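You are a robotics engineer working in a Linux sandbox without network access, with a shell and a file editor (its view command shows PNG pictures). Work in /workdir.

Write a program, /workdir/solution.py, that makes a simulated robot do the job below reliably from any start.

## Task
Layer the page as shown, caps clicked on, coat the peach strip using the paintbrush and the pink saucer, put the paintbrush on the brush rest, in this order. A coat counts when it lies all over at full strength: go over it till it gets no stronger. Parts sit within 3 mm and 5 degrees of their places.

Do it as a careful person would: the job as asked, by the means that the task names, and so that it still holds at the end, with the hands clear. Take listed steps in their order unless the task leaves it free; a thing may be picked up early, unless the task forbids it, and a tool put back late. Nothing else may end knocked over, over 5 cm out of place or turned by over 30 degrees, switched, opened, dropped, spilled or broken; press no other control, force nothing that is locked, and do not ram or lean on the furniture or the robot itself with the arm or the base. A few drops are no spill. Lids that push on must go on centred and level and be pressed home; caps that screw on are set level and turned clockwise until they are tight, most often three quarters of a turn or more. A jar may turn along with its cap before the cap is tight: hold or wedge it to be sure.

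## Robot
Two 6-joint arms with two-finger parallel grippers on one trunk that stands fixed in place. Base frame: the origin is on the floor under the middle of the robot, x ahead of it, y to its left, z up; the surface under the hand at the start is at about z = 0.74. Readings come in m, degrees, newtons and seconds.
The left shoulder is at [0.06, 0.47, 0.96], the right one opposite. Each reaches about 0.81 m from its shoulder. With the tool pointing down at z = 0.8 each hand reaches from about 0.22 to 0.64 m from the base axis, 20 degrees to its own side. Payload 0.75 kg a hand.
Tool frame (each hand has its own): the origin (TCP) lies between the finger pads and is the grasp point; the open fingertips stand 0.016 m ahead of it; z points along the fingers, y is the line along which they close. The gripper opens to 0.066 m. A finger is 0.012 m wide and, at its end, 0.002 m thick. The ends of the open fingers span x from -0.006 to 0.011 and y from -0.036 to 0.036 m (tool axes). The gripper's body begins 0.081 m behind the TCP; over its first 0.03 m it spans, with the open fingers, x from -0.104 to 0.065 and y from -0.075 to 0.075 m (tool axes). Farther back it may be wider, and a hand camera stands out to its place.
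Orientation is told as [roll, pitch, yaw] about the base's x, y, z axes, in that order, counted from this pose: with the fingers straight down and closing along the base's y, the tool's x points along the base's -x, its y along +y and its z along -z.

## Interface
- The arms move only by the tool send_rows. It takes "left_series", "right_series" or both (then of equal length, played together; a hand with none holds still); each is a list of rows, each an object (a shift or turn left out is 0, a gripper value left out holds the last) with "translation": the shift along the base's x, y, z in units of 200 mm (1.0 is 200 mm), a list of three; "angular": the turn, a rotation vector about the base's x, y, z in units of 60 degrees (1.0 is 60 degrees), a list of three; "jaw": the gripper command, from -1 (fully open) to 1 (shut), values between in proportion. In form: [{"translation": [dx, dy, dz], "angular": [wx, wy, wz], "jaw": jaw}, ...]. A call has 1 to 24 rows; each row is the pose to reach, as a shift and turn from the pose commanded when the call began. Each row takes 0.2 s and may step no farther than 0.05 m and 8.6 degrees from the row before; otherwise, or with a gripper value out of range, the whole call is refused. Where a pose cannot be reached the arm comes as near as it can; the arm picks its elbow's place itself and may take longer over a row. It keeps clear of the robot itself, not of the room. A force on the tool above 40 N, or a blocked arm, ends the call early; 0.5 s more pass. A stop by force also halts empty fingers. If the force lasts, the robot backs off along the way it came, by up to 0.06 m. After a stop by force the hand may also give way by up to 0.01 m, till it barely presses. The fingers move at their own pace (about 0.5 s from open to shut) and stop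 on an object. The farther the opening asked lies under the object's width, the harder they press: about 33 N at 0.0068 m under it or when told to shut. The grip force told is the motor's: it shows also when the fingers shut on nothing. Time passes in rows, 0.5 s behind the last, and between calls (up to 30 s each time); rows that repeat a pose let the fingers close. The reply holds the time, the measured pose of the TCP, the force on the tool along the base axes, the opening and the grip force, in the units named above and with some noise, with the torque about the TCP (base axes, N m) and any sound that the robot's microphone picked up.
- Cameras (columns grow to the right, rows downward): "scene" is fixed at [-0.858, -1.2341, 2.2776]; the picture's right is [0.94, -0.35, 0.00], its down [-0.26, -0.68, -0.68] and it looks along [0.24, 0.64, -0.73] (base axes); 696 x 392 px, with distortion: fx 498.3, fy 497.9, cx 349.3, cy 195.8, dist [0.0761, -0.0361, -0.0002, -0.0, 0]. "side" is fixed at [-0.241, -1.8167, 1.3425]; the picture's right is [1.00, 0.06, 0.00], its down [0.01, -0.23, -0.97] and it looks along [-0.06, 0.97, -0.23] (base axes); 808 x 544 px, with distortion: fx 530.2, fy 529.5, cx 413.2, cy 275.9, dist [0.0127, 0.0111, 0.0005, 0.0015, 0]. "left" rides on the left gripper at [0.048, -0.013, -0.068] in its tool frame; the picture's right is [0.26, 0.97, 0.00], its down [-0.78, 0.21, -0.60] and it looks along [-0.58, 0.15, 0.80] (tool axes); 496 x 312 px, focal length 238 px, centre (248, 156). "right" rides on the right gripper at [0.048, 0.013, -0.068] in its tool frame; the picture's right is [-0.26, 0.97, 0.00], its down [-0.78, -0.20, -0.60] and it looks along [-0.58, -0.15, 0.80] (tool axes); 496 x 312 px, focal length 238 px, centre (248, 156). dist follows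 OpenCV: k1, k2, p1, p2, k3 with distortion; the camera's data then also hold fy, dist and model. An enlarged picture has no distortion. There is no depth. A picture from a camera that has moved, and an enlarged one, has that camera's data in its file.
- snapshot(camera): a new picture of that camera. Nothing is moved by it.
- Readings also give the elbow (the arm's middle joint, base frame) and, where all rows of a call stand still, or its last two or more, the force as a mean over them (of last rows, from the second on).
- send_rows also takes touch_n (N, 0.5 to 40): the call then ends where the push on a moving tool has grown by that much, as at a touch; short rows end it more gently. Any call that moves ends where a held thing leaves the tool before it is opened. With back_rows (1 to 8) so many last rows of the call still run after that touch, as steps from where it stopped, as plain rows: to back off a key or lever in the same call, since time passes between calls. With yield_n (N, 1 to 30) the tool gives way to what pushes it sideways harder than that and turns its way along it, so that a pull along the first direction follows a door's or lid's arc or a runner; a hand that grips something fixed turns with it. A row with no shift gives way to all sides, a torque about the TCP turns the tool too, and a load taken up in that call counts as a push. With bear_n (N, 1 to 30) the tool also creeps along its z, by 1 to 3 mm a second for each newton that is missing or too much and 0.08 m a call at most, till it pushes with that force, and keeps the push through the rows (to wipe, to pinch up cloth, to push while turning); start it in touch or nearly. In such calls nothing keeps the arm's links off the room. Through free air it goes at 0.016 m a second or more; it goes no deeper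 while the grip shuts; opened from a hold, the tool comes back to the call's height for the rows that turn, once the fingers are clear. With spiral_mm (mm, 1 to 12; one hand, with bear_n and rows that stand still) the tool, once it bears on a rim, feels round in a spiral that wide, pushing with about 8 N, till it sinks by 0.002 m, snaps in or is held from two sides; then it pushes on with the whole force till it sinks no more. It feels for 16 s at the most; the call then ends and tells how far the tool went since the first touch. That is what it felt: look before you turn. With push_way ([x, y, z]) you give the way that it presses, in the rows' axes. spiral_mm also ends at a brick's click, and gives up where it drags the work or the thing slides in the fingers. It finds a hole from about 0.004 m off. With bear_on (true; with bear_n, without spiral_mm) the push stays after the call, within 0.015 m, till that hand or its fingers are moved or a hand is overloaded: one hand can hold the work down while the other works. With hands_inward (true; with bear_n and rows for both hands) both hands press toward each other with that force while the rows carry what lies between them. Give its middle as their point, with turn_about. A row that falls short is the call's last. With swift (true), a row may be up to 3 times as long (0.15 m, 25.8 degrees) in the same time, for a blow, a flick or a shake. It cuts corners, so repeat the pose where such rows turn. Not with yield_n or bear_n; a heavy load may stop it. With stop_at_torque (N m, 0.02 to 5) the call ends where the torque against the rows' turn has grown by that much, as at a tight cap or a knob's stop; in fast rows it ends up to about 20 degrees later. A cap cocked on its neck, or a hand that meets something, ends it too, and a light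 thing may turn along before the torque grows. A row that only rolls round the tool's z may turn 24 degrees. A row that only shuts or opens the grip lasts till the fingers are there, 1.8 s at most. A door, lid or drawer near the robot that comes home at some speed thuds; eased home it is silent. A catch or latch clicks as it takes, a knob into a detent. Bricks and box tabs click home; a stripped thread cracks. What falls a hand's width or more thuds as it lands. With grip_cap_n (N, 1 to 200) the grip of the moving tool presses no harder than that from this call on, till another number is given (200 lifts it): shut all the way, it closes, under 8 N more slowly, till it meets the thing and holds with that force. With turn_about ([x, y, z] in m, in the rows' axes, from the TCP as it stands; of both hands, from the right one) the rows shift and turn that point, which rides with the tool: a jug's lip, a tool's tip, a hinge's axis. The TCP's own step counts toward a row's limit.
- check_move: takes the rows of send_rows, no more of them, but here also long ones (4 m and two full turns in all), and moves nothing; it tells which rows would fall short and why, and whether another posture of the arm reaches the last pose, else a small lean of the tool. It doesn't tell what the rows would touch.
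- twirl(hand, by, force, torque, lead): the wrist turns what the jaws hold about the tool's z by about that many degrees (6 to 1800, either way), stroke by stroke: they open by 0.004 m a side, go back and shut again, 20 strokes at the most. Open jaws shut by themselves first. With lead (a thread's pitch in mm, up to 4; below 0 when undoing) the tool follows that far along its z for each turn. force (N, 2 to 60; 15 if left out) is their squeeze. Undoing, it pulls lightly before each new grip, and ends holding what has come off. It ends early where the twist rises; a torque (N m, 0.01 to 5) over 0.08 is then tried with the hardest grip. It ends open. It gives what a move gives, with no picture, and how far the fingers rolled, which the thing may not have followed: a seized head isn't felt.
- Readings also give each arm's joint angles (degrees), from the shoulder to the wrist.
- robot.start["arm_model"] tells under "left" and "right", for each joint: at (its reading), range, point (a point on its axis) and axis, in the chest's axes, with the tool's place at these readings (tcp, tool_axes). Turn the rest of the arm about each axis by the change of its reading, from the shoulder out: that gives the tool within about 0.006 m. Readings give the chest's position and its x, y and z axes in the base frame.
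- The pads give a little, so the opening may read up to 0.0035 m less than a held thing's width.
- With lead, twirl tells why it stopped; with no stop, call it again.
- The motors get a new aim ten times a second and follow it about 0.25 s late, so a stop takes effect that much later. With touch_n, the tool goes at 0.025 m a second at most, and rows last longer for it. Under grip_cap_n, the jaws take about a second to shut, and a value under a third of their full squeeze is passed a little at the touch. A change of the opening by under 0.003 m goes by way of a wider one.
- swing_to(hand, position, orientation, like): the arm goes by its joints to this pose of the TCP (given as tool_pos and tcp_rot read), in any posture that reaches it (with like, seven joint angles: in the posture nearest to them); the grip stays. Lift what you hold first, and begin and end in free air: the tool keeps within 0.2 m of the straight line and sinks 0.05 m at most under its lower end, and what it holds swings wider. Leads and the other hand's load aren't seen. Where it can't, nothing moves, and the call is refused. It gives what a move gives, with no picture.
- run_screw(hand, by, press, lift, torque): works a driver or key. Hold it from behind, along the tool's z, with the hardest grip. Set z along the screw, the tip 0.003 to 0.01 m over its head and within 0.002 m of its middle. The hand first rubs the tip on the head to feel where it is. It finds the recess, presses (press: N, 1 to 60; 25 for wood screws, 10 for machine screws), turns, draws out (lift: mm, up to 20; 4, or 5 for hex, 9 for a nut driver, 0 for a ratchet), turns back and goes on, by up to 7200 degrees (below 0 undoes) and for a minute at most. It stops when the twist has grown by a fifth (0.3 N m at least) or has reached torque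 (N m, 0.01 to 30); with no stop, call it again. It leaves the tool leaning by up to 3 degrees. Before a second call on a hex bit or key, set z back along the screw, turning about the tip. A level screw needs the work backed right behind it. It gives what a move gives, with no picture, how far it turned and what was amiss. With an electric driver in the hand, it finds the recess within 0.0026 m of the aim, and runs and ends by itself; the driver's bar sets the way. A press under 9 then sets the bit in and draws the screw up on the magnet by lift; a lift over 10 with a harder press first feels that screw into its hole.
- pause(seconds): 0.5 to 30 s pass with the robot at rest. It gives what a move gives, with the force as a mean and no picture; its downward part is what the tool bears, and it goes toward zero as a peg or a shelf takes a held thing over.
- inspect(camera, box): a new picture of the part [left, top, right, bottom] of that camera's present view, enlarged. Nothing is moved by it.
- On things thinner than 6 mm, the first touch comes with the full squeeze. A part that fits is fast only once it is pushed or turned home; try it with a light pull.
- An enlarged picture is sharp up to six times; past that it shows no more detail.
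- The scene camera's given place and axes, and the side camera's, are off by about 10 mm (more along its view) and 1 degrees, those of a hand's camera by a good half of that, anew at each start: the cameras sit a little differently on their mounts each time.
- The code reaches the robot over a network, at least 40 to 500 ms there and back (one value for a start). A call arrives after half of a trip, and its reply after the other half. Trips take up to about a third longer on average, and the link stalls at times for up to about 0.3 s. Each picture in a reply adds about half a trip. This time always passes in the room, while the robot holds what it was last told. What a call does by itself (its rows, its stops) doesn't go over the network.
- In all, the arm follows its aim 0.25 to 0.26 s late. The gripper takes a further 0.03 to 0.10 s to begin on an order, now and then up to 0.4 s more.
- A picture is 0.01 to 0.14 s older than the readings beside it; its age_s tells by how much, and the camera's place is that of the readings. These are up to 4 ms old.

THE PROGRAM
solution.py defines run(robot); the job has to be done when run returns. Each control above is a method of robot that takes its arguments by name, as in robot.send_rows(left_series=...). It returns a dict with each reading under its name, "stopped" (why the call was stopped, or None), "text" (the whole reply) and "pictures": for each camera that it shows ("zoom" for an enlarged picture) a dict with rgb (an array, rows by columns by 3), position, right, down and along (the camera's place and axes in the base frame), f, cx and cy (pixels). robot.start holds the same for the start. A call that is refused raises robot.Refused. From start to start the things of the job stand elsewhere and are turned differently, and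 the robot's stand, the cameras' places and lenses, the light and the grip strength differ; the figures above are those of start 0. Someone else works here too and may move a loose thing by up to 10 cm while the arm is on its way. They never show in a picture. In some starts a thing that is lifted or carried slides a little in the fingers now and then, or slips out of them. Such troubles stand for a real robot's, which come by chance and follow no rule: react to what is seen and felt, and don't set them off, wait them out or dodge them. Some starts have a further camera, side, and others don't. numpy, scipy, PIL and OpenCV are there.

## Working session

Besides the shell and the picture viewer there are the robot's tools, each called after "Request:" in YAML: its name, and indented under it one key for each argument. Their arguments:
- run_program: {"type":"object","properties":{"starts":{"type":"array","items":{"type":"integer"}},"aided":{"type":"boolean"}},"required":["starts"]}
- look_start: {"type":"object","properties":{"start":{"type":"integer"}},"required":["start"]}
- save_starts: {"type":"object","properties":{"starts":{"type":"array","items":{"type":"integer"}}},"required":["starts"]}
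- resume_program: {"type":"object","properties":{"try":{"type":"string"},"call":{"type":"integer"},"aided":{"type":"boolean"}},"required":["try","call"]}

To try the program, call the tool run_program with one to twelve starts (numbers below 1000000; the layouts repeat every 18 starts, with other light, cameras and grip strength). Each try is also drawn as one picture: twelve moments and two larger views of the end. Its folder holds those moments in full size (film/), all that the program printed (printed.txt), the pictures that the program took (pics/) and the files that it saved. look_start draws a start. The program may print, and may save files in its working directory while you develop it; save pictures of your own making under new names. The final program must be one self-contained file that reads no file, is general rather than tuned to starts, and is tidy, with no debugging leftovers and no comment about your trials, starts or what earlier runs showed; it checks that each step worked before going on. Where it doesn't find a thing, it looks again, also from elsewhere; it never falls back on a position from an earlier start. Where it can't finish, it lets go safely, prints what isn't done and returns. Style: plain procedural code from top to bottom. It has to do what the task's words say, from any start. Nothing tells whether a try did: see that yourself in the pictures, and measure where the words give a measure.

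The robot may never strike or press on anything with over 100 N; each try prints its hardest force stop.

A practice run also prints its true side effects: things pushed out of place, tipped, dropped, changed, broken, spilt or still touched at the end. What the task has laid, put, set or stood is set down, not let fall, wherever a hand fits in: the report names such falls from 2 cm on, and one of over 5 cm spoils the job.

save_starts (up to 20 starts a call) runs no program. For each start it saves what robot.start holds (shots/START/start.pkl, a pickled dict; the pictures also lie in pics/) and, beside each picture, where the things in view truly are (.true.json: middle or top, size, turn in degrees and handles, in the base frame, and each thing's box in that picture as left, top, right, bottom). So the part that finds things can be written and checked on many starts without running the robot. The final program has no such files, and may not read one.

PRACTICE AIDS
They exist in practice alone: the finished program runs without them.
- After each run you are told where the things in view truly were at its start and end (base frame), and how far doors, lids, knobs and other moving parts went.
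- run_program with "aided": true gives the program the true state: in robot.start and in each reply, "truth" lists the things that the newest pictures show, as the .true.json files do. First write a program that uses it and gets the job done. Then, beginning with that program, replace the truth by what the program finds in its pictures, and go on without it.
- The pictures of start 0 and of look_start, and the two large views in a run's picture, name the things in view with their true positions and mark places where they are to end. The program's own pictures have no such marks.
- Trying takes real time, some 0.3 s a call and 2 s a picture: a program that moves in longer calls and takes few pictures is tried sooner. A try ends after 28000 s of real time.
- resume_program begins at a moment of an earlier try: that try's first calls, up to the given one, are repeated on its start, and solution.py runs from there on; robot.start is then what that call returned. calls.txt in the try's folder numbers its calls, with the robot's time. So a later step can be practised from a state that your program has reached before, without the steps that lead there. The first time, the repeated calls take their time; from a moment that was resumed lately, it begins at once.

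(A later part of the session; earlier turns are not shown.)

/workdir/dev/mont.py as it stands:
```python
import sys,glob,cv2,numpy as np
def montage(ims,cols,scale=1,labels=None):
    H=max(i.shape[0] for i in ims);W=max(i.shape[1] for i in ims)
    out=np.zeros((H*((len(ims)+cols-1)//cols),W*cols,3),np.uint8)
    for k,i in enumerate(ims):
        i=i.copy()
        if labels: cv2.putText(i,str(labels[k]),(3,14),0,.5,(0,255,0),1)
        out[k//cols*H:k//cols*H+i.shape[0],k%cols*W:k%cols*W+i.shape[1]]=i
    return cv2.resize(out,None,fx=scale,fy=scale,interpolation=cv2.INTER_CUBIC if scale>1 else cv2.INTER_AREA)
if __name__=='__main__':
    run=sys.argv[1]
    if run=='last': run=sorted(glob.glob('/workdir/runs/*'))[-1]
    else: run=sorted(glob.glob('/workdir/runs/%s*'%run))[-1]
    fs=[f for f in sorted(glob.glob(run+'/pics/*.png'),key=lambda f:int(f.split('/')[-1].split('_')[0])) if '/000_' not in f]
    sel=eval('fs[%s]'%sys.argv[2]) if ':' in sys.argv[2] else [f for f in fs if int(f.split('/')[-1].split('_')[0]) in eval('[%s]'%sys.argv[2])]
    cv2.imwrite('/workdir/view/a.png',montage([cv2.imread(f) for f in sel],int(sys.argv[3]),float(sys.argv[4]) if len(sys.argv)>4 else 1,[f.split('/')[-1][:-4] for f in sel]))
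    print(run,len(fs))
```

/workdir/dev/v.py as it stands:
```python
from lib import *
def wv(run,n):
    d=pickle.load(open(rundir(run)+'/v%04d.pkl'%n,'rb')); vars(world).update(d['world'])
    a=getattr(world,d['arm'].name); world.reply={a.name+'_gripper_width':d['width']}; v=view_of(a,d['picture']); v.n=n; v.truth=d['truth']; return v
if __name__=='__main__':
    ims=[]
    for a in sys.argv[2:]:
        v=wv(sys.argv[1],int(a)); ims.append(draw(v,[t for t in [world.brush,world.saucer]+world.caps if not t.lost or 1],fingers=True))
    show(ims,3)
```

Request:
run_program:
  starts: [124,125,126,127,128,129,130,131,132,133,134,135]
  aided: true

```text
start 124: the program ran to its end; ended at 802 s after 458 calls; force stops 0; side effects: none; picture: runs/095_start124/film.png
truly, at the start (base frame, m): blue strip middle [0.49, 0.275, 0.763], turned -90.0 degrees; blue strip middle [0.49, -0.1, 0.763], turned -90.0 degrees; black strip middle [0.49, 0.355, 0.763], turned -90.0 degrees; black strip middle [0.49, 0.425, 0.763], turned -90.0 degrees; peach strip middle [0.49, 0.188, 0.763], turned -90.0 degrees; post cap middle [0.343, -0.365, 0.755], turned 126.0 degrees; post cap middle [0.625, -0.194, 0.755], turned -167.0 degrees; post cap middle [0.588, -0.302, 0.755], turned 6.0 degrees; post cap middle [0.345, -0.324, 0.755], turned 20.0 degrees; post cap middle [0.556, -0.308, 0.755], turned 166.0 degrees; post cap middle [0.49, -0.278, 0.755], turned 164.0 degrees; paintbrush middle [0.574, -0.192, 0.761], turned 125.0 degrees; pink saucer middle [0.5, -0.391, 0.752], turned 86.0 degrees; brush rest top [0.465, -0.185, 0.765], turned 90.0 degrees; paintbrush bristles middle [0.514, -0.107, 0.772], turned to 0.1 degrees (shut -45.0, open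 45.0); journal with brass posts middle [0.49, 0.05, 0.765], turned -90.0 degrees
truly, at the end (base frame, m): blue strip middle [0.489, 0.09, 0.763], turned -90.0 degrees; blue strip middle [0.49, 0.011, 0.763], turned -90.0 degrees; black strip middle [0.49, 0.09, 0.767], turned -90.0 degrees; black strip middle [0.49, 0.01, 0.767], turned -90.0 degrees; peach strip middle [0.489, 0.05, 0.771], turned -90.0 degrees; post cap middle [0.576, 0.05, 0.78], turned -175.0 degrees; post cap middle [0.575, 0.01, 0.776], turned -104.0 degrees; post cap middle [0.404, 0.05, 0.78], turned 44.0 degrees; post cap middle [0.576, 0.09, 0.776], turned 59.0 degrees; post cap middle [0.403, 0.01, 0.776], turned -156.0 degrees; post cap middle [0.404, 0.09, 0.776], turned -170.0 degrees; paintbrush middle [0.466, -0.183, 0.771], turned 0.0 degrees; pink saucer middle [0.5, -0.391, 0.752], turned 86.0 degrees; brush rest top [0.465, -0.185, 0.765], turned 90.0 degrees; paintbrush bristles middle [0.571, -0.184, 0.772], turned to 0.1 degrees (shut -45.0, open 45.0)
truly, parts that move: paintbrush bristles turns from -45 (shut) to 45 (open) degrees: 0.1 at the start, -39.3 to 0.1 on the way, 0.1 at the end
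[298] SETBACK a cap doesn't click on its post
[343] SETBACK the paintbrush has moved

start 125: the program ran to its end; ended at 728 s after 417 calls; force stops 0; side effects: none; picture: runs/095_start125/film.png
truly, at the start (base frame, m): blue strip middle [0.44, 0.175, 0.763], turned -90.0 degrees; blue strip middle [0.44, -0.2, 0.763], turned -90.0 degrees; black strip middle [0.44, 0.255, 0.763], turned -90.0 degrees; black strip middle [0.44, 0.325, 0.763], turned -90.0 degrees; peach strip middle [0.44, 0.088, 0.763], turned -90.0 degrees; post cap middle [0.27, -0.159, 0.746], turned -47.0 degrees; post cap middle [0.323, -0.524, 0.746], turned 4.0 degrees; post cap middle [0.293, -0.374, 0.755], turned 114.0 degrees; post cap middle [0.555, -0.486, 0.746], turned 33.0 degrees; post cap middle [0.363, -0.53, 0.746], turned -10.0 degrees; paintbrush middle [0.314, -0.316, 0.756], turned 102.0 degrees; pink saucer middle [0.508, -0.412, 0.755], turned 165.0 degrees; brush rest top [0.415, -0.285, 0.765], turned 90.0 degrees; paintbrush bristles middle [0.293, -0.214, 0.754], turned to 0.1 degrees (shut -45.0, open 45.0); journal with brass posts middle [0.44, -0.05, 0.765], turned -90.0 degrees; brown work board middle [0.44, -0.05, 0.755], turned -90.0 degrees
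truly, at the end (base frame, m): blue strip middle [0.441, -0.011, 0.763], turned -90.0 degrees; blue strip middle [0.44, -0.09, 0.763], turned -90.0 degrees; black strip middle [0.441, -0.011, 0.767], turned -90.0 degrees; black strip middle [0.44, -0.09, 0.767], turned -90.0 degrees; peach strip middle [0.44, -0.05, 0.771], turned -91.0 degrees; post cap middle [0.526, -0.051, 0.78], turned 145.0 degrees; post cap middle [0.354, -0.05, 0.78], turned 12.0 degrees; post cap middle [0.354, -0.09, 0.776], turned 172.0 degrees; post cap middle [0.354, -0.01, 0.776], turned 150.0 degrees; post cap middle [0.526, -0.091, 0.776], turned 177.0 degrees; post cap middle [0.526, -0.011, 0.776], turned -17.0 degrees; paintbrush middle [0.417, -0.286, 0.77], turned 0.0 degrees; pink saucer middle [0.508, -0.412, 0.755], turned 165.0 degrees; brush rest top [0.415, -0.285, 0.765], turned 90.0 degrees; paintbrush bristles middle [0.522, -0.286, 0.771], turned to 0.1 degrees (shut -45.0, open 45.0)
truly, parts that move: paintbrush bristles turns from -45 (shut) to 45 (open) degrees: 0.1 at the start, -26.3 to 0.1 on the way, 0.1 at the end

start 126: the program ran to its end; ended at 1095 s after 523 calls; force stops 0; side effects: none; picture: runs/095_start126/film.png
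truly, at the start (base frame, m): blue strip middle [0.44, 0.275, 0.763], turned -90.0 degrees; blue strip middle [0.44, -0.1, 0.763], turned -90.0 degrees; black strip middle [0.44, 0.355, 0.763], turned -90.0 degrees; black strip middle [0.44, 0.425, 0.763], turned -90.0 degrees; peach strip middle [0.44, 0.188, 0.763], turned -90.0 degrees; post cap middle [0.461, -0.264, 0.755], turned 53.0 degrees; post cap middle [0.576, -0.062, 0.755], turned -141.0 degrees; post cap middle [0.569, -0.196, 0.755], turned -89.0 degrees; post cap middle [0.283, 0.088, 0.747], turned 86.0 degrees; post cap middle [0.49, -0.226, 0.755], turned -106.0 degrees; post cap middle [0.407, -0.405, 0.746], turned 103.0 degrees; paintbrush middle [0.514, -0.193, 0.769], turned 171.0 degrees; pink saucer middle [0.496, -0.38, 0.753], turned 12.0 degrees; brush rest top [0.415, -0.185, 0.765], turned 90.0 degrees; paintbrush bristles middle [0.41, -0.177, 0.773], turned to 0.1 degrees (shut -45.0, open 45.0); journal with brass posts middle [0.44, 0.05, 0.765], turned -90.0 degrees
truly, at the end (base frame, m): blue strip middle [0.44, 0.091, 0.763], turned -90.0 degrees; blue strip middle [0.44, 0.011, 0.763], turned -90.0 degrees; black strip middle [0.44, 0.091, 0.767], turned -90.0 degrees; black strip middle [0.44, 0.011, 0.767], turned -90.0 degrees; peach strip middle [0.44, 0.051, 0.771], turned -90.0 degrees; post cap middle [0.354, 0.01, 0.776], turned 84.0 degrees; post cap middle [0.526, 0.091, 0.776], turned -48.0 degrees; post cap middle [0.526, 0.011, 0.776], turned -26.0 degrees; post cap middle [0.354, 0.05, 0.78], turned 27.0 degrees; post cap middle [0.354, 0.09, 0.776], turned -16.0 degrees; post cap middle [0.526, 0.051, 0.78], turned 168.0 degrees; paintbrush middle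 [0.417, -0.186, 0.77], turned 0.0 degrees; pink saucer middle [0.497, -0.381, 0.753], turned 11.0 degrees; brush rest top [0.415, -0.185, 0.765], turned 90.0 degrees; paintbrush bristles middle [0.521, -0.186, 0.771], turned to 0.1 degrees (shut -45.0, open 45.0)
truly, parts that move: paintbrush bristles turns from -45 (shut) to 45 (open) degrees: 0.1 at the start, -19.7 to 22 on the way, 0.1 at the end

start 127: the program ran to its end; ended at 865 s after 494 calls; force stops 0; side effects: none; picture: runs/095_start127/film.png
truly, at the start (base frame, m): blue strip middle [0.49, 0.225, 0.763], turned -90.0 degrees; blue strip middle [0.49, -0.15, 0.763], turned -90.0 degrees; black strip middle [0.49, 0.305, 0.763], turned -90.0 degrees; black strip middle [0.49, 0.375, 0.763], turned -90.0 degrees; peach strip middle [0.49, 0.138, 0.763], turned -90.0 degrees; post cap middle [0.586, -0.211, 0.755], turned -135.0 degrees; post cap middle [0.389, -0.484, 0.746], turned 69.0 degrees; post cap middle [0.322, -0.239, 0.746], turned -135.0 degrees; post cap middle [0.589, -0.256, 0.755], turned -31.0 degrees; post cap middle [0.333, -0.177, 0.747], turned -97.0 degrees; paintbrush middle [0.467, -0.235, 0.77], turned 0.0 degrees; pink saucer middle [0.575, -0.388, 0.755], turned -132.0 degrees; brush rest top [0.465, -0.235, 0.765], turned 90.0 degrees; paintbrush bristles middle [0.572, -0.235, 0.771], turned to 0.1 degrees (shut -45.0, open 45.0); journal with brass posts middle [0.49, 0.0, 0.765], turned -90.0 degrees; brown work board middle [0.49, 0.0, 0.755], turned -90.0 degrees
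truly, at the end (base frame, m): blue strip middle [0.489, 0.04, 0.763], turned -90.0 degrees; blue strip middle [0.49, -0.041, 0.763], turned -90.0 degrees; black strip middle [0.489, 0.039, 0.767], turned -90.0 degrees; black strip middle [0.49, -0.041, 0.767], turned -90.0 degrees; peach strip middle [0.489, 0.0, 0.771], turned -90.0 degrees; post cap middle [0.403, -0.041, 0.776], turned -140.0 degrees; post cap middle [0.575, -0.041, 0.776], turned -173.0 degrees; post cap middle [0.575, 0.039, 0.776], turned 124.0 degrees; post cap middle [0.575, -0.001, 0.78], turned -88.0 degrees; post cap middle [0.403, 0.039, 0.776], turned 109.0 degrees; post cap middle [0.403, -0.001, 0.78], turned -161.0 degrees; paintbrush middle [0.464, -0.237, 0.771], turned 0.0 degrees; pink saucer middle [0.575, -0.388, 0.755], turned -132.0 degrees; brush rest top [0.465, -0.235, 0.765], turned 90.0 degrees; paintbrush bristles middle [0.568, -0.238, 0.772], turned to 0.1 degrees (shut -45.0, open 45.0)
truly, parts that move: paintbrush bristles turns from -45 (shut) to 45 (open) degrees: 0.1 at the start, -21.3 to 0.1 on the way, 0.1 at the end

start 128: the program ran to its end; ended at 978 s after 463 calls; force stops 0; side effects: none; picture: runs/095_start128/film.png
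truly, at the start (base frame, m): blue strip middle [0.49, 0.225, 0.763], turned -90.0 degrees; blue strip middle [0.49, -0.15, 0.763], turned -90.0 degrees; black strip middle [0.49, 0.305, 0.763], turned -90.0 degrees; black strip middle [0.49, 0.375, 0.763], turned -90.0 degrees; peach strip middle [0.49, 0.138, 0.763], turned -90.0 degrees; post cap middle [0.347, 0.003, 0.755], turned 123.0 degrees; post cap middle [0.363, -0.404, 0.755], turned -13.0 degrees; post cap middle [0.639, -0.155, 0.755], turned -166.0 degrees; post cap middle [0.322, -0.111, 0.746], turned 43.0 degrees; post cap middle [0.442, -0.213, 0.755], turned -42.0 degrees; paintbrush middle [0.401, -0.204, 0.764], turned -145.0 degrees; pink saucer middle [0.616, -0.378, 0.755], turned 93.0 degrees; brush rest top [0.465, -0.235, 0.765], turned 90.0 degrees; paintbrush bristles middle [0.316, -0.264, 0.749], turned to 0.1 degrees (shut -45.0, open 45.0); journal with brass posts middle [0.49, 0.0, 0.765], turned -90.0 degrees; brown work board middle [0.49, 0.0, 0.755], turned -90.0 degrees
truly, at the end (base frame, m): blue strip middle [0.49, 0.04, 0.763], turned -90.0 degrees; blue strip middle [0.489, -0.04, 0.763], turned -90.0 degrees; black strip middle [0.489, 0.04, 0.767], turned -90.0 degrees; black strip middle [0.49, -0.04, 0.767], turned -90.0 degrees; peach strip middle [0.49, 0.001, 0.771], turned -90.0 degrees; post cap middle [0.576, 0.041, 0.776], turned 156.0 degrees; post cap middle [0.576, 0.001, 0.78], turned 63.0 degrees; post cap middle [0.404, -0.04, 0.776], turned 41.0 degrees; post cap middle [0.576, -0.039, 0.776], turned -140.0 degrees; post cap middle [0.404, 0.0, 0.78], turned 87.0 degrees; post cap middle [0.404, 0.04, 0.776], turned 40.0 degrees; paintbrush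 middle [0.465, -0.234, 0.77], turned 0.0 degrees; pink saucer middle [0.616, -0.378, 0.755], turned 92.0 degrees; brush rest top [0.465, -0.235, 0.765], turned 90.0 degrees; paintbrush bristles middle [0.569, -0.234, 0.771], turned to 0.1 degrees (shut -45.0, open 45.0)
truly, parts that move: paintbrush bristles turns from -45 (shut) to 45 (open) degrees: 0.1 at the start, -24.4 to 0.1 on the way, 0.1 at the end
[107] SETBACK something has slipped from the fingers
[151] SETBACK the black strip doesn't lie in its place

start 129: the program ran to its end; ended at 1140 s after 584 calls; force stops 0; side effects: none; picture: runs/095_start129/film.png
truly, at the start (base frame, m): blue strip middle [0.54, 0.275, 0.763], turned -90.0 degrees; blue strip middle [0.54, -0.1, 0.763], turned -90.0 degrees; black strip middle [0.54, 0.355, 0.763], turned -90.0 degrees; black strip middle [0.54, 0.425, 0.763], turned -90.0 degrees; peach strip middle [0.54, 0.188, 0.763], turned -90.0 degrees; post cap middle [0.416, -0.14, 0.755], turned 175.0 degrees; post cap middle [0.621, -0.222, 0.755], turned -116.0 degrees; paintbrush middle [0.517, -0.187, 0.756], turned -36.0 degrees; pink saucer middle [0.665, -0.299, 0.755], turned 25.0 degrees; brush rest top [0.515, -0.185, 0.765], turned 90.0 degrees; journal with brass posts middle [0.54, 0.05, 0.765], turned -90.0 degrees; brown work board middle [0.54, 0.05, 0.755], turned -90.0 degrees
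truly, at the end (base frame, m): blue strip middle [0.54, 0.089, 0.763], turned -90.0 degrees; blue strip middle [0.54, 0.01, 0.763], turned -90.0 degrees; black strip middle [0.54, 0.089, 0.767], turned -90.0 degrees; black strip middle [0.539, 0.009, 0.767], turned -90.0 degrees; peach strip middle [0.539, 0.05, 0.771], turned -90.0 degrees; post cap middle [0.454, 0.049, 0.78], turned 71.0 degrees; post cap middle [0.626, 0.05, 0.78], turned -15.0 degrees; post cap middle [0.626, 0.01, 0.776], turned -133.0 degrees; post cap middle [0.454, 0.089, 0.776], turned 77.0 degrees; post cap middle [0.626, 0.09, 0.776], turned 176.0 degrees; post cap middle [0.454, 0.009, 0.776], turned -74.0 degrees; paintbrush middle [0.516, -0.184, 0.77], turned 0.0 degrees; pink saucer middle [0.665, -0.299, 0.755], turned 25.0 degrees; brush rest top [0.515, -0.185, 0.765], turned 90.0 degrees
truly, parts that move: paintbrush bristles turns from -45 (shut) to 45 (open) degrees: 0.1 at the start, -22.4 to 0.1 on the way, 0.1 at the end
[193] SETBACK a cap doesn't click on its post
[349] SETBACK something has slipped from the fingers
[417] SETBACK a cap doesn't click on its post

start 130: the program ran to its end; ended at 762 s after 453 calls; force stops 0; side effects: none; picture: runs/095_start130/film.png
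truly, at the start (base frame, m): blue strip middle [0.54, 0.175, 0.763], turned -90.0 degrees; blue strip middle [0.54, -0.2, 0.763], turned -90.0 degrees; black strip middle [0.54, 0.255, 0.763], turned -90.0 degrees; black strip middle [0.54, 0.325, 0.763], turned -90.0 degrees; peach strip middle [0.54, 0.088, 0.763], turned -90.0 degrees; post cap middle [0.402, -0.341, 0.755], turned 114.0 degrees; post cap middle [0.608, -0.264, 0.755], turned -167.0 degrees; post cap middle [0.354, -0.07, 0.746], turned -26.0 degrees; post cap middle [0.571, -0.253, 0.755], turned 94.0 degrees; post cap middle [0.443, -0.146, 0.755], turned -25.0 degrees; post cap middle [0.407, -0.379, 0.755], turned -78.0 degrees; paintbrush middle [0.517, -0.285, 0.77], turned 0.0 degrees; pink saucer middle [0.682, -0.378, 0.755], turned -63.0 degrees; brush rest top [0.515, -0.285, 0.765], turned 90.0 degrees; paintbrush bristles middle [0.622, -0.285, 0.771], turned to 0.1 degrees (shut -45.0, open 45.0); journal with brass posts middle [0.54, -0.05, 0.765], turned -90.0 degrees
truly, at the end (base frame, m): blue strip middle [0.54, -0.01, 0.763], turned -90.0 degrees; blue strip middle [0.539, -0.091, 0.763], turned -90.0 degrees; black strip middle [0.539, -0.09, 0.767], turned -90.0 degrees; black strip middle [0.54, -0.01, 0.767], turned -90.0 degrees; peach strip middle [0.539, -0.051, 0.771], turned -90.0 degrees; post cap middle [0.453, -0.011, 0.776], turned -172.0 degrees; post cap middle [0.453, -0.051, 0.78], turned 148.0 degrees; post cap middle [0.625, -0.011, 0.776], turned -98.0 degrees; post cap middle [0.625, -0.051, 0.78], turned -166.0 degrees; post cap middle [0.625, -0.091, 0.776], turned -82.0 degrees; post cap middle [0.453, -0.091, 0.776], turned -49.0 degrees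; paintbrush middle [0.516, -0.284, 0.77], turned -1.0 degrees; pink saucer middle [0.682, -0.378, 0.755], turned -63.0 degrees; brush rest top [0.515, -0.285, 0.765], turned 90.0 degrees; paintbrush bristles middle [0.62, -0.285, 0.771], turned to 0.1 degrees (shut -45.0, open 45.0)
truly, parts that move: paintbrush bristles turns from -45 (shut) to 45 (open) degrees: 0.1 at the start, -22.2 to 0.1 on the way, 0.1 at the end
[197] SETBACK a cap doesn't go on its post

start 131: the program ran to its end; ended at 834 s after 472 calls; force stops 0; side effects: none; picture: runs/095_start131/film.png
truly, at the start (base frame, m): blue strip middle [0.49, 0.325, 0.763], turned -90.0 degrees; blue strip middle [0.49, -0.05, 0.763], turned -90.0 degrees; black strip middle [0.49, 0.405, 0.763], turned -90.0 degrees; black strip middle [0.49, 0.475, 0.763], turned -90.0 degrees; peach strip middle [0.49, 0.238, 0.763], turned -90.0 degrees; post cap middle [0.35, -0.151, 0.755], turned -38.0 degrees; post cap middle [0.459, -0.158, 0.755], turned 164.0 degrees; post cap middle [0.345, -0.277, 0.755], turned -168.0 degrees; post cap middle [0.482, -0.416, 0.746], turned -142.0 degrees; post cap middle [0.635, -0.116, 0.755], turned 89.0 degrees; post cap middle [0.476, 0.0, 0.755], turned -128.0 degrees; paintbrush middle [0.573, -0.146, 0.756], turned -142.0 degrees; pink saucer middle [0.522, -0.335, 0.752], turned 40.0 degrees; brush rest top [0.465, -0.135, 0.765], turned 90.0 degrees; paintbrush bristles middle [0.491, -0.211, 0.754], turned to 0.1 degrees (shut -45.0, open 45.0); journal with brass posts middle [0.49, 0.1, 0.765], turned -90.0 degrees
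truly, at the end (base frame, m): blue strip middle [0.491, 0.139, 0.763], turned -90.0 degrees; blue strip middle [0.49, 0.06, 0.763], turned -90.0 degrees; black strip middle [0.489, 0.14, 0.767], turned -90.0 degrees; black strip middle [0.49, 0.059, 0.767], turned -90.0 degrees; peach strip middle [0.49, 0.099, 0.771], turned -90.0 degrees; post cap middle [0.576, 0.06, 0.776], turned -12.0 degrees; post cap middle [0.576, 0.1, 0.78], turned -124.0 degrees; post cap middle [0.404, 0.06, 0.776], turned -47.0 degrees; post cap middle [0.404, 0.1, 0.78], turned 96.0 degrees; post cap middle [0.576, 0.14, 0.776], turned -142.0 degrees; paintbrush middle [0.464, -0.134, 0.771], turned 0.0 degrees; pink saucer middle [0.523, -0.336, 0.752], turned 39.0 degrees; brush rest top [0.465, -0.135, 0.765], turned 90.0 degrees
truly, parts that move: paintbrush bristles turns from -45 (shut) to 45 (open) degrees: 0.1 at the start, -22.7 to 0.1 on the way, 0.1 at the end

start 132: the program ran to its end; ended at 730 s after 409 calls; force stops 0; side effects: none; picture: runs/095_start132/film.png
truly, at the start (base frame, m): blue strip middle [0.49, 0.225, 0.763], turned -90.0 degrees; blue strip middle [0.49, -0.15, 0.763], turned -90.0 degrees; black strip middle [0.49, 0.305, 0.763], turned -90.0 degrees; black strip middle [0.49, 0.375, 0.763], turned -90.0 degrees; peach strip middle [0.49, 0.138, 0.763], turned -90.0 degrees; post cap middle [0.325, -0.012, 0.746], turned 132.0 degrees; post cap middle [0.351, -0.262, 0.755], turned 68.0 degrees; post cap middle [0.482, -0.477, 0.746], turned -177.0 degrees; post cap middle [0.361, -0.354, 0.755], turned 15.0 degrees; post cap middle [0.469, -0.222, 0.755], turned 47.0 degrees; post cap middle [0.376,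 -0.481, 0.746], turned -81.0 degrees; paintbrush middle [0.449, -0.259, 0.761], turned 94.0 degrees; pink saucer middle [0.596, -0.29, 0.755], turned 135.0 degrees; brush rest top [0.465, -0.235, 0.765], turned 90.0 degrees; paintbrush bristles middle [0.442, -0.155, 0.771], turned to 0.1 degrees (shut -45.0, open 45.0); journal with brass posts middle [0.49, 0.0, 0.765], turned -90.0 degrees
truly, at the end (base frame, m): blue strip middle [0.49, 0.039, 0.763], turned -90.0 degrees; blue strip middle [0.489, -0.041, 0.763], turned -90.0 degrees; black strip middle [0.49, 0.039, 0.767], turned -90.0 degrees; black strip middle [0.489, -0.04, 0.767], turned -90.0 degrees; peach strip middle [0.489, 0.0, 0.771], turned -90.0 degrees; post cap middle [0.576, 0.039, 0.776], turned 78.0 degrees; post cap middle [0.403, -0.04, 0.776], turned 145.0 degrees; post cap middle [0.404, 0.04, 0.776], turned -88.0 degrees; post cap middle [0.575, -0.001, 0.78], turned 82.0 degrees; post cap middle [0.575, -0.041, 0.776], turned 117.0 degrees; post cap middle [0.403, 0.0, 0.78], turned -24.0 degrees; paintbrush middle [0.466, -0.234, 0.771], turned -1.0 degrees; pink saucer middle [0.596, -0.29, 0.755], turned 135.0 degrees; brush rest top [0.465, -0.235, 0.765], turned 90.0 degrees; paintbrush bristles middle [0.571, -0.236, 0.772], turned to 0.1 degrees (shut -45.0, open 45.0)
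truly, parts that move: paintbrush bristles turns from -45 (shut) to 45 (open) degrees: 0.1 at the start, -21.8 to 0.1 on the way, 0.1 at the end

start 133: the program ran to its end; ended at 629 s after 391 calls; force stops 0; side effects: none; picture: runs/095_start133/film.png
truly, at the start (base frame, m): blue strip middle [0.44, 0.225, 0.763], turned -90.0 degrees; blue strip middle [0.44, -0.15, 0.763], turned -90.0 degrees; black strip middle [0.44, 0.305, 0.763], turned -90.0 degrees; black strip middle [0.44, 0.375, 0.763], turned -90.0 degrees; peach strip middle [0.44, 0.138, 0.763], turned -90.0 degrees; post cap middle [0.598, -0.164, 0.747], turned -90.0 degrees; post cap middle [0.282, -0.367, 0.746], turned -81.0 degrees; post cap middle [0.27, -0.086, 0.746], turned 153.0 degrees; post cap middle [0.435, -0.28, 0.755], turned 103.0 degrees; post cap middle [0.501, -0.371, 0.755], turned -179.0 degrees; paintbrush middle [0.507, -0.238, 0.768], turned -178.0 degrees; pink saucer middle [0.536, -0.257, 0.755], turned -26.0 degrees; brush rest top [0.415, -0.235, 0.765], turned 90.0 degrees; paintbrush bristles middle [0.403, -0.242, 0.774], turned to 0.1 degrees (shut -45.0, open 45.0); journal with brass posts middle [0.44, 0.0, 0.765], turned -90.0 degrees; brown work board middle [0.44, 0.0, 0.755], turned -90.0 degrees
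truly, at the end (base frame, m): blue strip middle [0.438, 0.224, 0.763], turned -89.0 degrees; blue strip middle [0.439, -0.041, 0.763], turned -90.0 degrees; black strip middle [0.44, 0.305, 0.763], turned -90.0 degrees; black strip middle [0.44, 0.375, 0.763], turned -90.0 degrees; peach strip middle [0.44, 0.138, 0.763], turned -90.0 degrees; post cap middle [0.282, -0.367, 0.746], turned -81.0 degrees; post cap middle [0.435, -0.28, 0.755], turned 103.0 degrees; post cap middle [0.501, -0.371, 0.755], turned -179.0 degrees; paintbrush middle [0.477, -0.525, 0.747], turned 14.0 degrees; pink saucer middle [0.536, -0.257, 0.755], turned -26.0 degrees; brush rest top [0.415, -0.235, 0.765], turned 90.0 degrees; paintbrush bristles middle [0.578, -0.499, 0.746], turned to 0.1 degrees (shut -45.0, open 45.0)
truly, parts that move: paintbrush bristles turns from -45 (shut) to 45 (open) degrees: 0.1 at the start, 0.1 to 0.1 on the way, 0.1 at the end
[93] SETBACK the blue strip has moved
[95] SETBACK the blue strip has moved
[135] SETBACK the blue strip doesn't go over its posts
[187] SETBACK the blue strip doesn't go over its posts
[237] SETBACK the blue strip doesn't go over its posts
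[291] SETBACK the blue strip doesn't go over its posts
[343] SETBACK the blue strip doesn't go over its posts
[386] SETBACK the blue strip doesn't go over its posts
[386] TROUBLE the blue strip doesn't go over its posts
Stopped: the blue strip doesn't go over its posts. Not done: laying the blue layer; laying the black layer; la

start 134: the program ran to its end; ended at 897 s after 488 calls; force stops 0; side effects: none; picture: runs/095_start134/film.png
truly, at the start (base frame, m): blue strip middle [0.44, 0.275, 0.763], turned -90.0 degrees; blue strip middle [0.44, -0.1, 0.763], turned -90.0 degrees; black strip middle [0.44, 0.355, 0.763], turned -90.0 degrees; black strip middle [0.44, 0.425, 0.763], turned -90.0 degrees; peach strip middle [0.44, 0.188, 0.763], turned -90.0 degrees; post cap middle [0.609, -0.109, 0.746], turned -122.0 degrees; post cap middle [0.5, -0.435, 0.746], turned -55.0 degrees; post cap middle [0.442, -0.427, 0.746], turned 128.0 degrees; paintbrush middle [0.509, -0.177, 0.764], turned 2.0 degrees; pink saucer middle [0.523, -0.314, 0.755], turned 87.0 degrees; brush rest top [0.415, -0.185, 0.765], turned 90.0 degrees; journal with brass posts middle [0.44, 0.05, 0.765], turned -90.0 degrees; brown work board middle [0.44, 0.05, 0.755], turned -90.0 degrees
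truly, at the end (base frame, m): blue strip middle [0.44, 0.09, 0.763], turned -90.0 degrees; blue strip middle [0.44, 0.011, 0.763], turned -90.0 degrees; black strip middle [0.441, 0.09, 0.767], turned -90.0 degrees; black strip middle [0.44, 0.011, 0.767], turned -90.0 degrees; peach strip middle [0.44, 0.05, 0.771], turned -91.0 degrees; post cap middle [0.526, 0.01, 0.776], turned -70.0 degrees; post cap middle [0.526, 0.05, 0.78], turned -3.0 degrees; post cap middle [0.526, 0.09, 0.776], turned -67.0 degrees; post cap middle [0.354, 0.051, 0.78], turned -108.0 degrees; post cap middle [0.354, 0.091, 0.776], turned 97.0 degrees; post cap middle [0.354, 0.011, 0.776], turned -148.0 degrees; paintbrush middle [0.417, -0.185, 0.77], turned -1.0 degrees; pink saucer middle [0.523, -0.314, 0.755], turned 86.0 degrees; brush rest top [0.415, -0.185, 0.765], turned 90.0 degrees; paintbrush bristles middle [0.522, -0.187, 0.771], turned to 0.1 degrees (shut -45.0, open 45.0)
truly, parts that move: paintbrush bristles turns from -45 (shut) to 45 (open) degrees: 0.1 at the start, -13.8 to 0.1 on the way, 0.1 at the end
[235] SETBACK the cap has moved

start 135: the program ran to its end; ended at 858 s after 482 calls; force stops 0; side effects: none; picture: runs/095_start135/film.png
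truly, at the start (base frame, m): blue strip middle [0.44, 0.325, 0.763], turned -90.0 degrees; blue strip middle [0.44, -0.05, 0.763], turned -90.0 degrees; black strip middle [0.44, 0.405, 0.763], turned -90.0 degrees; black strip middle [0.44, 0.475, 0.763], turned -90.0 degrees; peach strip middle [0.44, 0.238, 0.763], turned -90.0 degrees; post cap middle [0.583, -0.092, 0.755], turned 61.0 degrees; post cap middle [0.302, 0.048, 0.755], turned 56.0 degrees; post cap middle [0.316, -0.366, 0.746], turned 112.0 degrees; post cap middle [0.258, -0.305, 0.746], turned 6.0 degrees; post cap middle [0.431, -0.181, 0.755], turned -144.0 degrees; post cap middle [0.528, -0.142, 0.755], turned 1.0 degrees; paintbrush middle [0.479, -0.097, 0.768], turned -91.0 degrees; pink saucer middle [0.543, -0.258, 0.755], turned -5.0 degrees; brush rest top [0.415, -0.135, 0.765], turned 90.0 degrees; journal with brass posts middle [0.44, 0.1, 0.765], turned -90.0 degrees; brown work board middle [0.44, 0.1, 0.755], turned -90.0 degrees
truly, at the end (base frame, m): blue strip middle [0.44, 0.14, 0.763], turned -90.0 degrees; blue strip middle [0.441, 0.06, 0.763], turned -90.0 degrees; black strip middle [0.441, 0.14, 0.767], turned -90.0 degrees; black strip middle [0.441, 0.06, 0.767], turned -90.0 degrees; peach strip middle [0.441, 0.1, 0.771], turned -90.0 degrees; post cap middle [0.526, 0.1, 0.78], turned 142.0 degrees; post cap middle [0.526, 0.14, 0.776], turned 18.0 degrees; post cap middle [0.354, 0.06, 0.776], turned 76.0 degrees; post cap middle [0.354, 0.1, 0.78], turned -55.0 degrees; post cap middle [0.526, 0.06, 0.776], turned -101.0 degrees; post cap middle [0.354, 0.14, 0.776], turned 46.0 degrees; paintbrush middle [0.416, -0.132, 0.771], turned 0.0 degrees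; pink saucer middle [0.543, -0.258, 0.755], turned -5.0 degrees; brush rest top [0.415, -0.135, 0.765], turned 90.0 degrees; journal with brass posts middle [0.44, 0.1, 0.765], turned -90.0 degrees; paintbrush bristles middle [0.52, -0.133, 0.772], turned to 0.1 degrees (shut -45.0, open 45.0)
truly, parts that move: paintbrush bristles turns from -45 (shut) to 45 (open) degrees: -1.2 at the start, -21.8 to 0.1 on the way, 0.1 at the end
[121] SETBACK something has slipped from the fingers
```

```bash
cd /workdir && sed -n '1,140p' runs/095_start133/log.txt | cut -c1-170
```

```text
[2] STEP survey [] t=1
  [22] sight right False [0. 0. 0. 0. 0. 0.] left [0. 0. 0. 0. 0. 0.]
  [22] sight right False [0. 0. 0. 0. 0. 0.] left [0. 0. 0. 0. 0. 0.]
  [26] sight right False [0. 0. 0. 0. 0. 0.] left [0. 0. 0. 0. 0. 0.]
  [26] sight right False [0. 0. 0. 0. 0. 0.] left [0. 0. 0. 0. 0. 0.]
[28] FIND brush True [  67 -238   29] -178 7
[28] FIND saucer True [  96 -256   15] 0 0
  [36] sight left False [0. 0. 0. 0. 0. 0.] left [0. 0. 0. 0. 0. 0.]
  [51] sight left False [0. 0. 0. 0. 0. 0.] left [0. 0. 0. 0. 0. 0.]
  [57] sight left False [0. 0. 0. 0. 0. 0.] left [0. 0. 0. 0. 0. 0.]
CKPT  57
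[57] STEP clear_brush [] t=91
[57] TAKE right brush [  67 -238   29] tilt 6 yaw -177 pitch 3 w 0.03 score 2.43
[61]   loc see_before_g brush [-0.9  0.   0.3  0.1 -0.1  0.2] 108 0.77 True
[62]   settle 0.6 mm 0
[65]   settle 0.5 mm 2
[66]   held 0.0108 [ 0.3  0.   1.1 -0.1 -0.1 -0.2]
[68]   settle 1.0 mm 0
  [69] let go [  56.9 -520.8   17. ] F [-2.1, 0.9, 0.7] None w 0.0106 32.6
  [73] sight right False [0. 0. 0. 0. 0. 0.] left [0. 0. 0. 0. 0. 0.]
[73]   loc see_brush brush [-0.9  1.  -1.   1.1 -0.  -0.5] 115 0.87 True
[73]   loc see_brush brush [-1.7  1.3 -1.2 -5.8 -1.7  2.7] 89 0.69 True
[73]   loc see_brush brush [-1.   2.4 -0.6 11.8 -0.7 -1.2] 102 0.78 True
CKPT  73
[73] STEP lay_layer [0] t=127
[73] TAKE right blue [   0 -150   21] tilt 0 yaw 0 pitch 10 w 0.066 score 5.89
[75]   loc see_before_g blue [ 0.4 -0.2 -0.3 -0.1 -0.1  0.1] 116 0.97 True
[76]   settle 1.6 mm 0
[79]   settle 0.6 mm 2
[80]   held 0.0555 [ 0.2 -0.2  0.7  0.1 -0.1 -0.1]
  [82] sight right False [0. 0. 0. 0. 0. 0.] left [0. 0. 0. 0. 0. 0.]
[82]   grip blue [ 1.4 -0.3 -0.2 -0.1 -0.2  0. ]
[86]   settle 0.3 mm 4
  [87] let go [ -0.3 -39.8  38.1] F [1.0, 2.1, 3.5] None w 0.0555 9.0
[90]   loc move_strip blue [ 0.5 -0.4 -0.8  0.  -0.  -0.1] 116 0.96 True
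[90] TAKE left blue [  0 225  21] tilt 0 yaw 0 pitch 10 w 0.066 score 5.81
[93]   loc see_before_g blue [ 8.5 -0.1 -0.4  1.4 -1.  -0.4] 115 0.92 True
[93] SETBACK the blue strip has moved
[93] TAKE left blue [  9 225  21] tilt 1 yaw 0 pitch 1 w 0.066 score 5.54
  [95] sight left True [-1.9 -1.5 -1.4  0.   0.1  0.4] left [ 0.1 -0.9 -0.7 -0.1  0.   0.1]
[95]   loc see_before_g blue [ 9.6  0.2  0.2 -0.3 -0.3  0.1] 129 0.88 True
[95] SETBACK the blue strip has moved
[95] TAKE left blue [ 18 225  21] tilt 1 yaw 0 pitch 11 w 0.066 score 5.81
  [97] sight left True [ 3.9 -0.5 -1.2 -0.  -0.1 -0.3] left [ 2.  -1.2 -1.4 -0.1 -0.3 -0.3]
[97]   loc see_before_g blue [ 2.2 -0.7 -0.1 -0.   0.6  0.1] 106 0.90 True
[98]   settle 1.0 mm 0
[100]   settle 0.9 mm 1
[101]   held 0.0555 [-2.3 -0.7  0.9  0.   0.6 -0.1]
  [103] sight left False [0. 0. 0. 0. 0. 0.] left [0. 0. 0. 0. 0. 0.]
[103]   grip blue [ 1.1 -0.1 -0.1 -0.2  0.1 -0. ]
[109]   settle 1.4 mm 6
  [113] sight left False [0. 0. 0. 0. 0. 0.] left [0. 0. 0. 0. 0. 0.]
[113]   grip blue [ 8.6 -0.   1.5 -0.2  3.5 -0.6]
[118]   settle 0.4 mm 5
  [122] sight left False [0. 0. 0. 0. 0. 0.] left [0. 0. 0. 0. 0. 0.]
[122]   grip blue [ 9.2  0.6 -2.3 -0.   5.6  0.9]
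[125]   settle 0.5 mm 3
  [129] sight left False [0. 0. 0. 0. 0. 0.] left [0. 0. 0. 0. 0. 0.]
[129]   grip blue [ 1.3  0.2 -1.3 -0.1  6.3  0.4]
[133]   settle 0.7 mm 4
[135] SETBACK the blue strip doesn't go over its posts
[136]   settle 0.9 mm 0
  [137] let go [ 21.6 224.   38.7] F [0.4, -1.7, -0.1] None w 0.0555 8.8
  [141] sight left True [ 1.5  1.3 -0.5  0.4 -0.5  0. ] left [ 1.5  1.7  0.   0.3 -0.2 -0.1]
  [143] sight left False [0. 0. 0. 0. 0. 0.] left [0. 0. 0. 0. 0. 0.]
[146] FIND blue True [ 46 224  18] 1 0
[146] TAKE left blue [ 46 224  18] tilt 0 yaw 0 pitch 9 w 0.066 score 5.81
  [148] sight left True [ 0.2  0.1  3.7  0.3 -0.1 -0.1] left [ 0.5  0.2  3.1  0.3 -0.2 -0.1]
[148]   loc see_before_g blue [-2.3 -0.2  2.3 -0.1 -0.3  0.1] 111 0.93 True
[149]   settle 1.7 mm 0
[150]   settle 0.8 mm 0
[151]   held 0.0555 [ 0.9 -0.2 -3.3  0.1 -0.3 -0.1]
  [153] sight left False [0. 0. 0. 0. 0. 0.] left [0. 0. 0. 0. 0. 0.]
[153]   grip blue [ 0.6  0.4 -0.1 -0.3 -0.1 -0.1]
[159]   settle 1.2 mm 6
  [163] sight left False [0. 0. 0. 0. 0. 0.] left [0. 0. 0. 0. 0. 0.]
[163]   grip blue [-0.3  0.   0.3 -0.3  6.4  0.2]
[169]   settle 0.4 mm 6
  [173] sight left False [0. 0. 0. 0. 0. 0.] left [0. 0. 0. 0. 0. 0.]
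[173]   grip blue [-1.4 -0.1  0.5 -0.2  6.3  0. ]
[179]   settle 2.4 mm 6
  [183] sight left False [0. 0. 0. 0. 0. 0.] left [0. 0. 0. 0. 0. 0.]
[183]   grip blue [ 0.3 -0.9  0.6 -0.8  6.1 -0.1]
[185]   settle 0.5 mm 2
[187] SETBACK the blue strip doesn't go over its posts
[189]   settle 0.6 mm 1
  [190] let go [ 45.4 223.3  38.8] F [1.1, 0.1, 1.4] None w 0.0555 9.0
  [194] sight left True [ 2.2  2.  -0.4 -0.  -0.2  0.1] left [ 2.1  1.2 -0.3 -0.  -0.2  0. ]
  [196] sight left False [0. 0. 0. 0. 0. 0.] left [0. 0. 0. 0. 0. 0.]
[199] FIND blue True [ 44 224  20] 1 1
[199] TAKE left blue [ 44 224  20] tilt 0 yaw 0 pitch 9 w 0.066 score 5.81
  [201] sight left True [ 0.5  1.5  0.4  0.5  0.1 -0.2] left [ 0.2  1.4  0.6  0.5  0.1 -0.2]
[201]   loc see_before_g blue [-0.7 -0.2 -0.1 -0.3 -0.6 -0.1] 112 0.95 True
[203]   settle 0.5 mm 1
[204]   settle 0.9 mm 0
[205]   held 0.0555 [ 1.2 -0.1 -1.1  0.3 -0.6  0.1]
  [207] sight left False [0. 0. 0. 0. 0. 0.] left [0. 0. 0. 0. 0. 0.]
[207]   grip blue [ 0.7  0.4  0.4  0.1 -0.1  0.1]
[211]   settle 0.5 mm 4
  [215] sight left False [0. 0. 0. 0. 0. 0.] left [0. 0. 0. 0. 0. 0.]
[215]   grip blue [-0.7 -0.4  0.1 -0.6  6.2  0. ]
[219]   settle 0.7 mm 4
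  [223] sight left False [0. 0. 0. 0. 0. 0.] left [0. 0. 0. 0. 0. 0.]
[223]   grip blue [-0.9 -0.   0.3 -0.1  6.4 -0. ]
[226]   settle 0.7 mm 3
  [230] sight left False [0. 0. 0. 0. 0. 0.] left [0. 0. 0. 0. 0. 0.]
[230]   grip blue [ 3.3  0.2 -0.1  0.3  6.4  0.1]
[235]   settle 0.5 mm 5
[237] SETBACK the blue strip doesn't go over its posts
[238]   settle 1.9 mm 0
  [239] let go [ 45.  223.7  38.8] F [0.3, -0.3, 0.5] None w 0.0555 9.1
  [243] sight left True [ 0.4 -2.4 -1.2  0.3 -0.2  0. ] left [ 0.5 -1.9 -1.   0.2 -0.2 -0. ]
  [245] sight left False [0. 0. 0. 0. 0. 0.] left [0. 0. 0. 0. 0. 0.]
  [248] sight left True [-1.4 -1.5  0.9 -0.3 -0.  -0.1] left [-1.  -1.3  0.9 -0.2  0.  -0. ]
[248] FIND blue True [ 44 224  20] 1 1
[248] TAKE left blue [ 44 224  20] tilt 1 yaw 0 pitch 10 w 0.066 score 5.81
[250]   loc see_before_g blue [-0.4 -0.1  0.3 -0.6 -0.2 -0.1] 113 0.97 True
[251]   settle 1.8 mm 0
[252]   settle 1.0 mm 0
[253]   held 0.0555 [ 0.4  0.  -0.8  0.6 -0.2 -0. ]
  [255] sight left False [0. 0. 0. 0. 0. 0.] left [0. 0. 0. 0. 0. 0.]
[255]   grip blue [ 0.8  0.3  0.2  0.  -0.1 -0.1]
[261]   settle 1.2 mm 6
  [265] sight left False [0. 0. 0. 0. 0. 0.] left [0. 0. 0. 0. 0. 0.]
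[265]   grip blue [-0.4 -0.2 -0.4 -1.   6.3  0.2]
[271]   settle 1.3 mm 6
  [275] sight left False [0. 0. 0. 0. 0. 0.] left [0. 0. 0. 0. 0. 0.]
[275]   grip blue [-0.6  0.4  1.3  0.1  6.5  0.1]
[279]   settle 0.3 mm 4
  [283] sight left False [0. 0. 0. 0. 0. 0.] left [0. 0. 0. 0. 0. 0.]
[283]   grip blue [ 0.3 -0.6  0.8 -0.4  6.2  0.2]
[289]   settle 2.6 mm 6
[291] SETBACK the blue strip doesn't go over its posts
[294]   settle 1.9 mm 2
  [295] let go [ 45.1 222.9  38.4] F [-1.5, 0.4, 0.6] None w 0.0555 9.2
  [299] sight left True [ 1.2  1.3 -0.2  0.1 -0.1 -0. ] left [ 1.3  1.1 -0.2  0.1 -0.2 -0. ]
  [301] sight left False [0. 0. 0. 0. 0. 0.] left [0. 0. 0. 0. 0. 0.]
  [304] sight left True [-2.2 -1.5  0.8 -0.2  0.2 -0.1] left [-1.9 -1.4  0.7 -0.2  0.2 -0.1]
[304] FIND blue True [ 44 223  21] 1 1
[304] TAKE left blue [ 44 223  21] tilt 0 yaw 0 pitch 9 w 0.066 score 5.81
```

```bash
cd /workdir && grep -n "STEP\|press\|let go" runs/095_start131/log.txt | cut -c1-170 | tail -40; cat dev/v2.py; cat dev/v3.py; cat dev/lib.py; cat dev/tr.py
```

```text
43:  [103] let go [-36.7 -41.   39.3] F [-0.9, 1.8, 4.0] None w 0.0554 8.1
47:[106] STEP lay_layer [1] t=169
56:  [117] let go [-68.9  40.5  42.6] F [-1.5, 0.7, 0.2] None w 0.0355 8.3
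67:  [132] let go [-68.3 -40.4  43. ] F [-1.2, 1.3, -0.1] None w 0.0355 7.9
70:[135] STEP lay_layer [2] t=212
78:  [145] let go [-72.2  -0.6  47.4] F [1.4, -0.8, 0.1] None w 0.0573 7.8
82:[148] STEP cap_post [array([86, 40, 29])] t=230
104:[191]   press 12 from 4.8 to [-0.3  0.7 -0.7] [-1.74, 1.33, 16.95] ['snap']
105:  [192] let go [85.4 41.5 51.3] F [-3.3, 2.2, 5.7] None w 0.0125 28.1
107:[194] STEP cap_post [array([ 86, -40,  29])] t=311
117:[207]   press 12 from 4.5 to [-1.1  1.1 -1. ] [2.46, -1.48, 14.67] ['snap']
118:  [208] let go [ 81.1 -36.3  55.5] F [-2.3, 0.7, 1.9] None w 0.0125 27.9
120:[210] STEP cap_post [array([-86,  40,  29])] t=333
128:  [219] let go [-128.8  -98.4   31.4] F [0.0, -0.9, 0.0] None w 0.0125 27.9
140:[240]   press 12 from 4.7 to [-0.6  0.4  0.2] [0.45, -1.2, 16.83] ['snap']
141:  [241] let go [-85.8  38.8  51.7] F [-2.1, -0.3, 5.1] None w 0.0125 27.9
143:[243] STEP cap_post [array([-86, -40,  29])] t=390
155:[259]   press 12 from 8.5 to [-0.1 -1.  -0.1] [0.58, 0.41, 15.3] ['snap']
156:  [260] let go [-86.6 -41.6  50.2] F [-1.8, -2.7, 5.0] None w 0.0125 28.6
158:[262] STEP cap_post [array([86,  0, 33])] t=420
166:  [273] let go [-127.4  -96.6   32.4] F [-2.5, -3.5, 0.8] None w 0.0125 27.8
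179:[292]   press 12 from 6.1 to [-0.2  0.2 -0.8] [4.41, -3.75, 14.36] ['snap']
180:  [293] let go [84.8  0.7 55.9] F [-0.3, 0.0, 5.7] None w 0.0125 28.1
182:[295] STEP cap_post [array([-86,   0,  33])] t=476
189:  [305] let go [-134.9 -102.7   30.5] F [-0.3, -0.5, -0.4] None w 0.0125 28.2
201:[327]   press 12 from 5.4 to [-0.6  0.1  1.1] [-0.29, 0.19, 17.95] ['snap']
202:  [328] let go [-82.9  -4.2  54.5] F [-1.1, 0.9, 3.8] None w 0.0125 27.7
204:[330] STEP check_page [] t=535
208:[341]   press 14 from 5.1 to [-0.6  1.2  0.8] [-2.48, 2.23, 25.43] []
209:  [341] let go [-83.7  36.5  59. ] F [-2.6, 1.4, 28.4] [-2.48, 2.23, 25.43] w 0.0 20.8
211:[349]   press 20 from 4.6 to [-1.   1.5  0.8] [-1.97, 2.15, 28.22] []
212:  [349] let go [-84.1  36.8  59. ] F [-3.2, 3.1, 31.2] [-1.97, 2.15, 28.22] w 0.0 21.0
214:[361]   press 26 from 4.7 to [-0.8  2.1  0.6] [-1.83, 2.2, 35.07] []
215:  [361] let go [-83.9  37.4  58.8] F [-2.2, 2.8, 39.4] [-1.83, 2.2, 35.07] w 0.0 21.6
216:A cap is on its post and has been pressed, but without a click.
218:[363] STEP coat_strip [] t=577
228:  [379] let go [ -26.3 -142.2   39.6] F [0.4, -0.6, -0.1] None w 0.0086 27.6
273:[464] STEP rest_brush [] t=811
275:  [466] let go [ -50.2 -232.7   42. ] F [0.2, -0.1, 0.6] None w 0.0086 27.9
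280:[471] STEP withdraw [] t=828
from v import *
ims=[]
for a in sys.argv[1:]:
    r,n=a.split(':'); v=wv(r,int(n)); im=draw(v,[t for t in [world.board,world.page]+world.strips],sc=1); ims.append(im)
show(ims,3)
from v import *
ims=[]
for a in sys.argv[1:]:
    r,n=a.split(':'); v=wv(r,int(n)); ims.append(draw(v,[t for t in [v.arm.held] if t]+world.posts,sc=1))
show(ims,3)
import glob,json,pickle,sys,time,__main__
exec(''.join(open(f).read() for f in sorted(glob.glob('/workdir/src/*.py'))))
import sys,types
_m=types.ModuleType('rec'); _m.Record=Record; Record.__module__='rec'; sys.modules['rec']=_m
from mont import montage
def heading(f): return bearing(f[:,0])
np.set_printoptions(precision=4,suppress=True,linewidth=200)
def draw(view,things,covers=None,sc=1,fingers=False,reach=3):
    im=cv2.resize(view.rgb[...,::-1].clip(0,255).astype(np.uint8),None,fx=sc,fy=sc,interpolation=cv2.INTER_CUBIC)
    for t in things:
        for u in outline(view,carry(t.pose,t.points),5/sc)[1]: cv2.circle(im,tuple(np.int32((u+.5)*sc)),0 if sc>1 else 1,(0,255,0),-1)
        if covers is not None:
            for u in trace(view,t,t.pose,reach,covers)[1]: cv2.circle(im,tuple(np.int32((u+.5)*sc)),1,(0,0,255),-1)
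    if fingers: e=cv2.Canny(cv2.resize(view.fingers.astype(np.uint8)*255,None,fx=sc,fy=sc),50,100)>0; im[e]=(255,0,255)
    cv2.putText(im,str(getattr(view,'n','')),(3,14),0,.5,(0,255,255),1)
    return im
def rundir(run): return (glob.glob('/workdir/runs/%s'%run) or sorted(glob.glob('/workdir/runs/%s*'%run)))[-1]
def loadview(run,n,arm=None):
    d=pickle.load(open(rundir(run)+'/v%04d.pkl'%n,'rb'))
    if d.get('world'): vars(world).update(d['world'])
    a=arm or d['arm']; vars(a).setdefault('held',None); world.reply={a.name+'_gripper_width':d['width']}; v=view_of(a,d['picture']); v.n=n; v.truth=d['truth']; return v
def nums(run): return [int(f[-8:-4]) for f in sorted(glob.glob(rundir(run)+'/v*.pkl'))]
def show(ims,cols=3,sc=1,name='a'): cv2.imwrite('/workdir/view/%s.png'%name,montage(ims,cols,sc))
def showcal(arm): print(arm.name,'off',(arm.offsets/DEG).round(2),'sh',arm.shoulder.round(4),'mount',((arm.mount-arm.told_mount)[:3,3]*1e3).round(1),(turn_vector(arm.mount[:3,:3]@arm.told_mount[:3,:3].T)/DEG).round(2))
def six(d): return np.r_[d[:3]*1e3,d[3:]/DEG].round(2)
Record.size=np.array([496,312])
def tr(tag,J=None,cam='right',use=False):
    J=DBG.J if J is None else J
    r=world.robot.snapshot(camera=cam); T={t['name']:t for t in r.get('truth',[])}; arm=world.right
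    if 'paintbrush' not in T or 'paintbrush bristles' not in T:
        if cam!='left': return tr(tag,J,'scene' if cam=='right' else 'left',use)
        return say('T',tag,'unseen')
    b,h=T['paintbrush'],T['paintbrush bristles']; c=np.array(b['centre'])-J; p=np.array(h['pivot'])-J; W=where(arm)
    x=(p-c)/norm(p-c); y=np.array(h['axis'],float); y-=x*(x@y); y/=norm(y); y*=np.sign(y@W[:3,1])
    B=pose(p-x*.096,np.array([x,y,np.cross(x,y)]).T); I=inverse(W)@B
    say('T',tag,'pivot',(p*1e3).round().astype(int),'bend',h['now'],'slope %.0f'%(-np.arcsin(x[2])/DEG),'pitch %.1f'%(np.arcsin(I[2,0])/DEG),'roll %.0f'%(np.arcsin(I[1,2])/DEG),'err',((p-carry(W@inverse(arm.grip),[.096,0,0]))*1e3).round(1) if arm.held else '')
    if use: arm.grip=inverse(B)@W
    return pose(-BRUSH_TIP)@arm.grip
DBG.J=(.4385,.05,.74)
```

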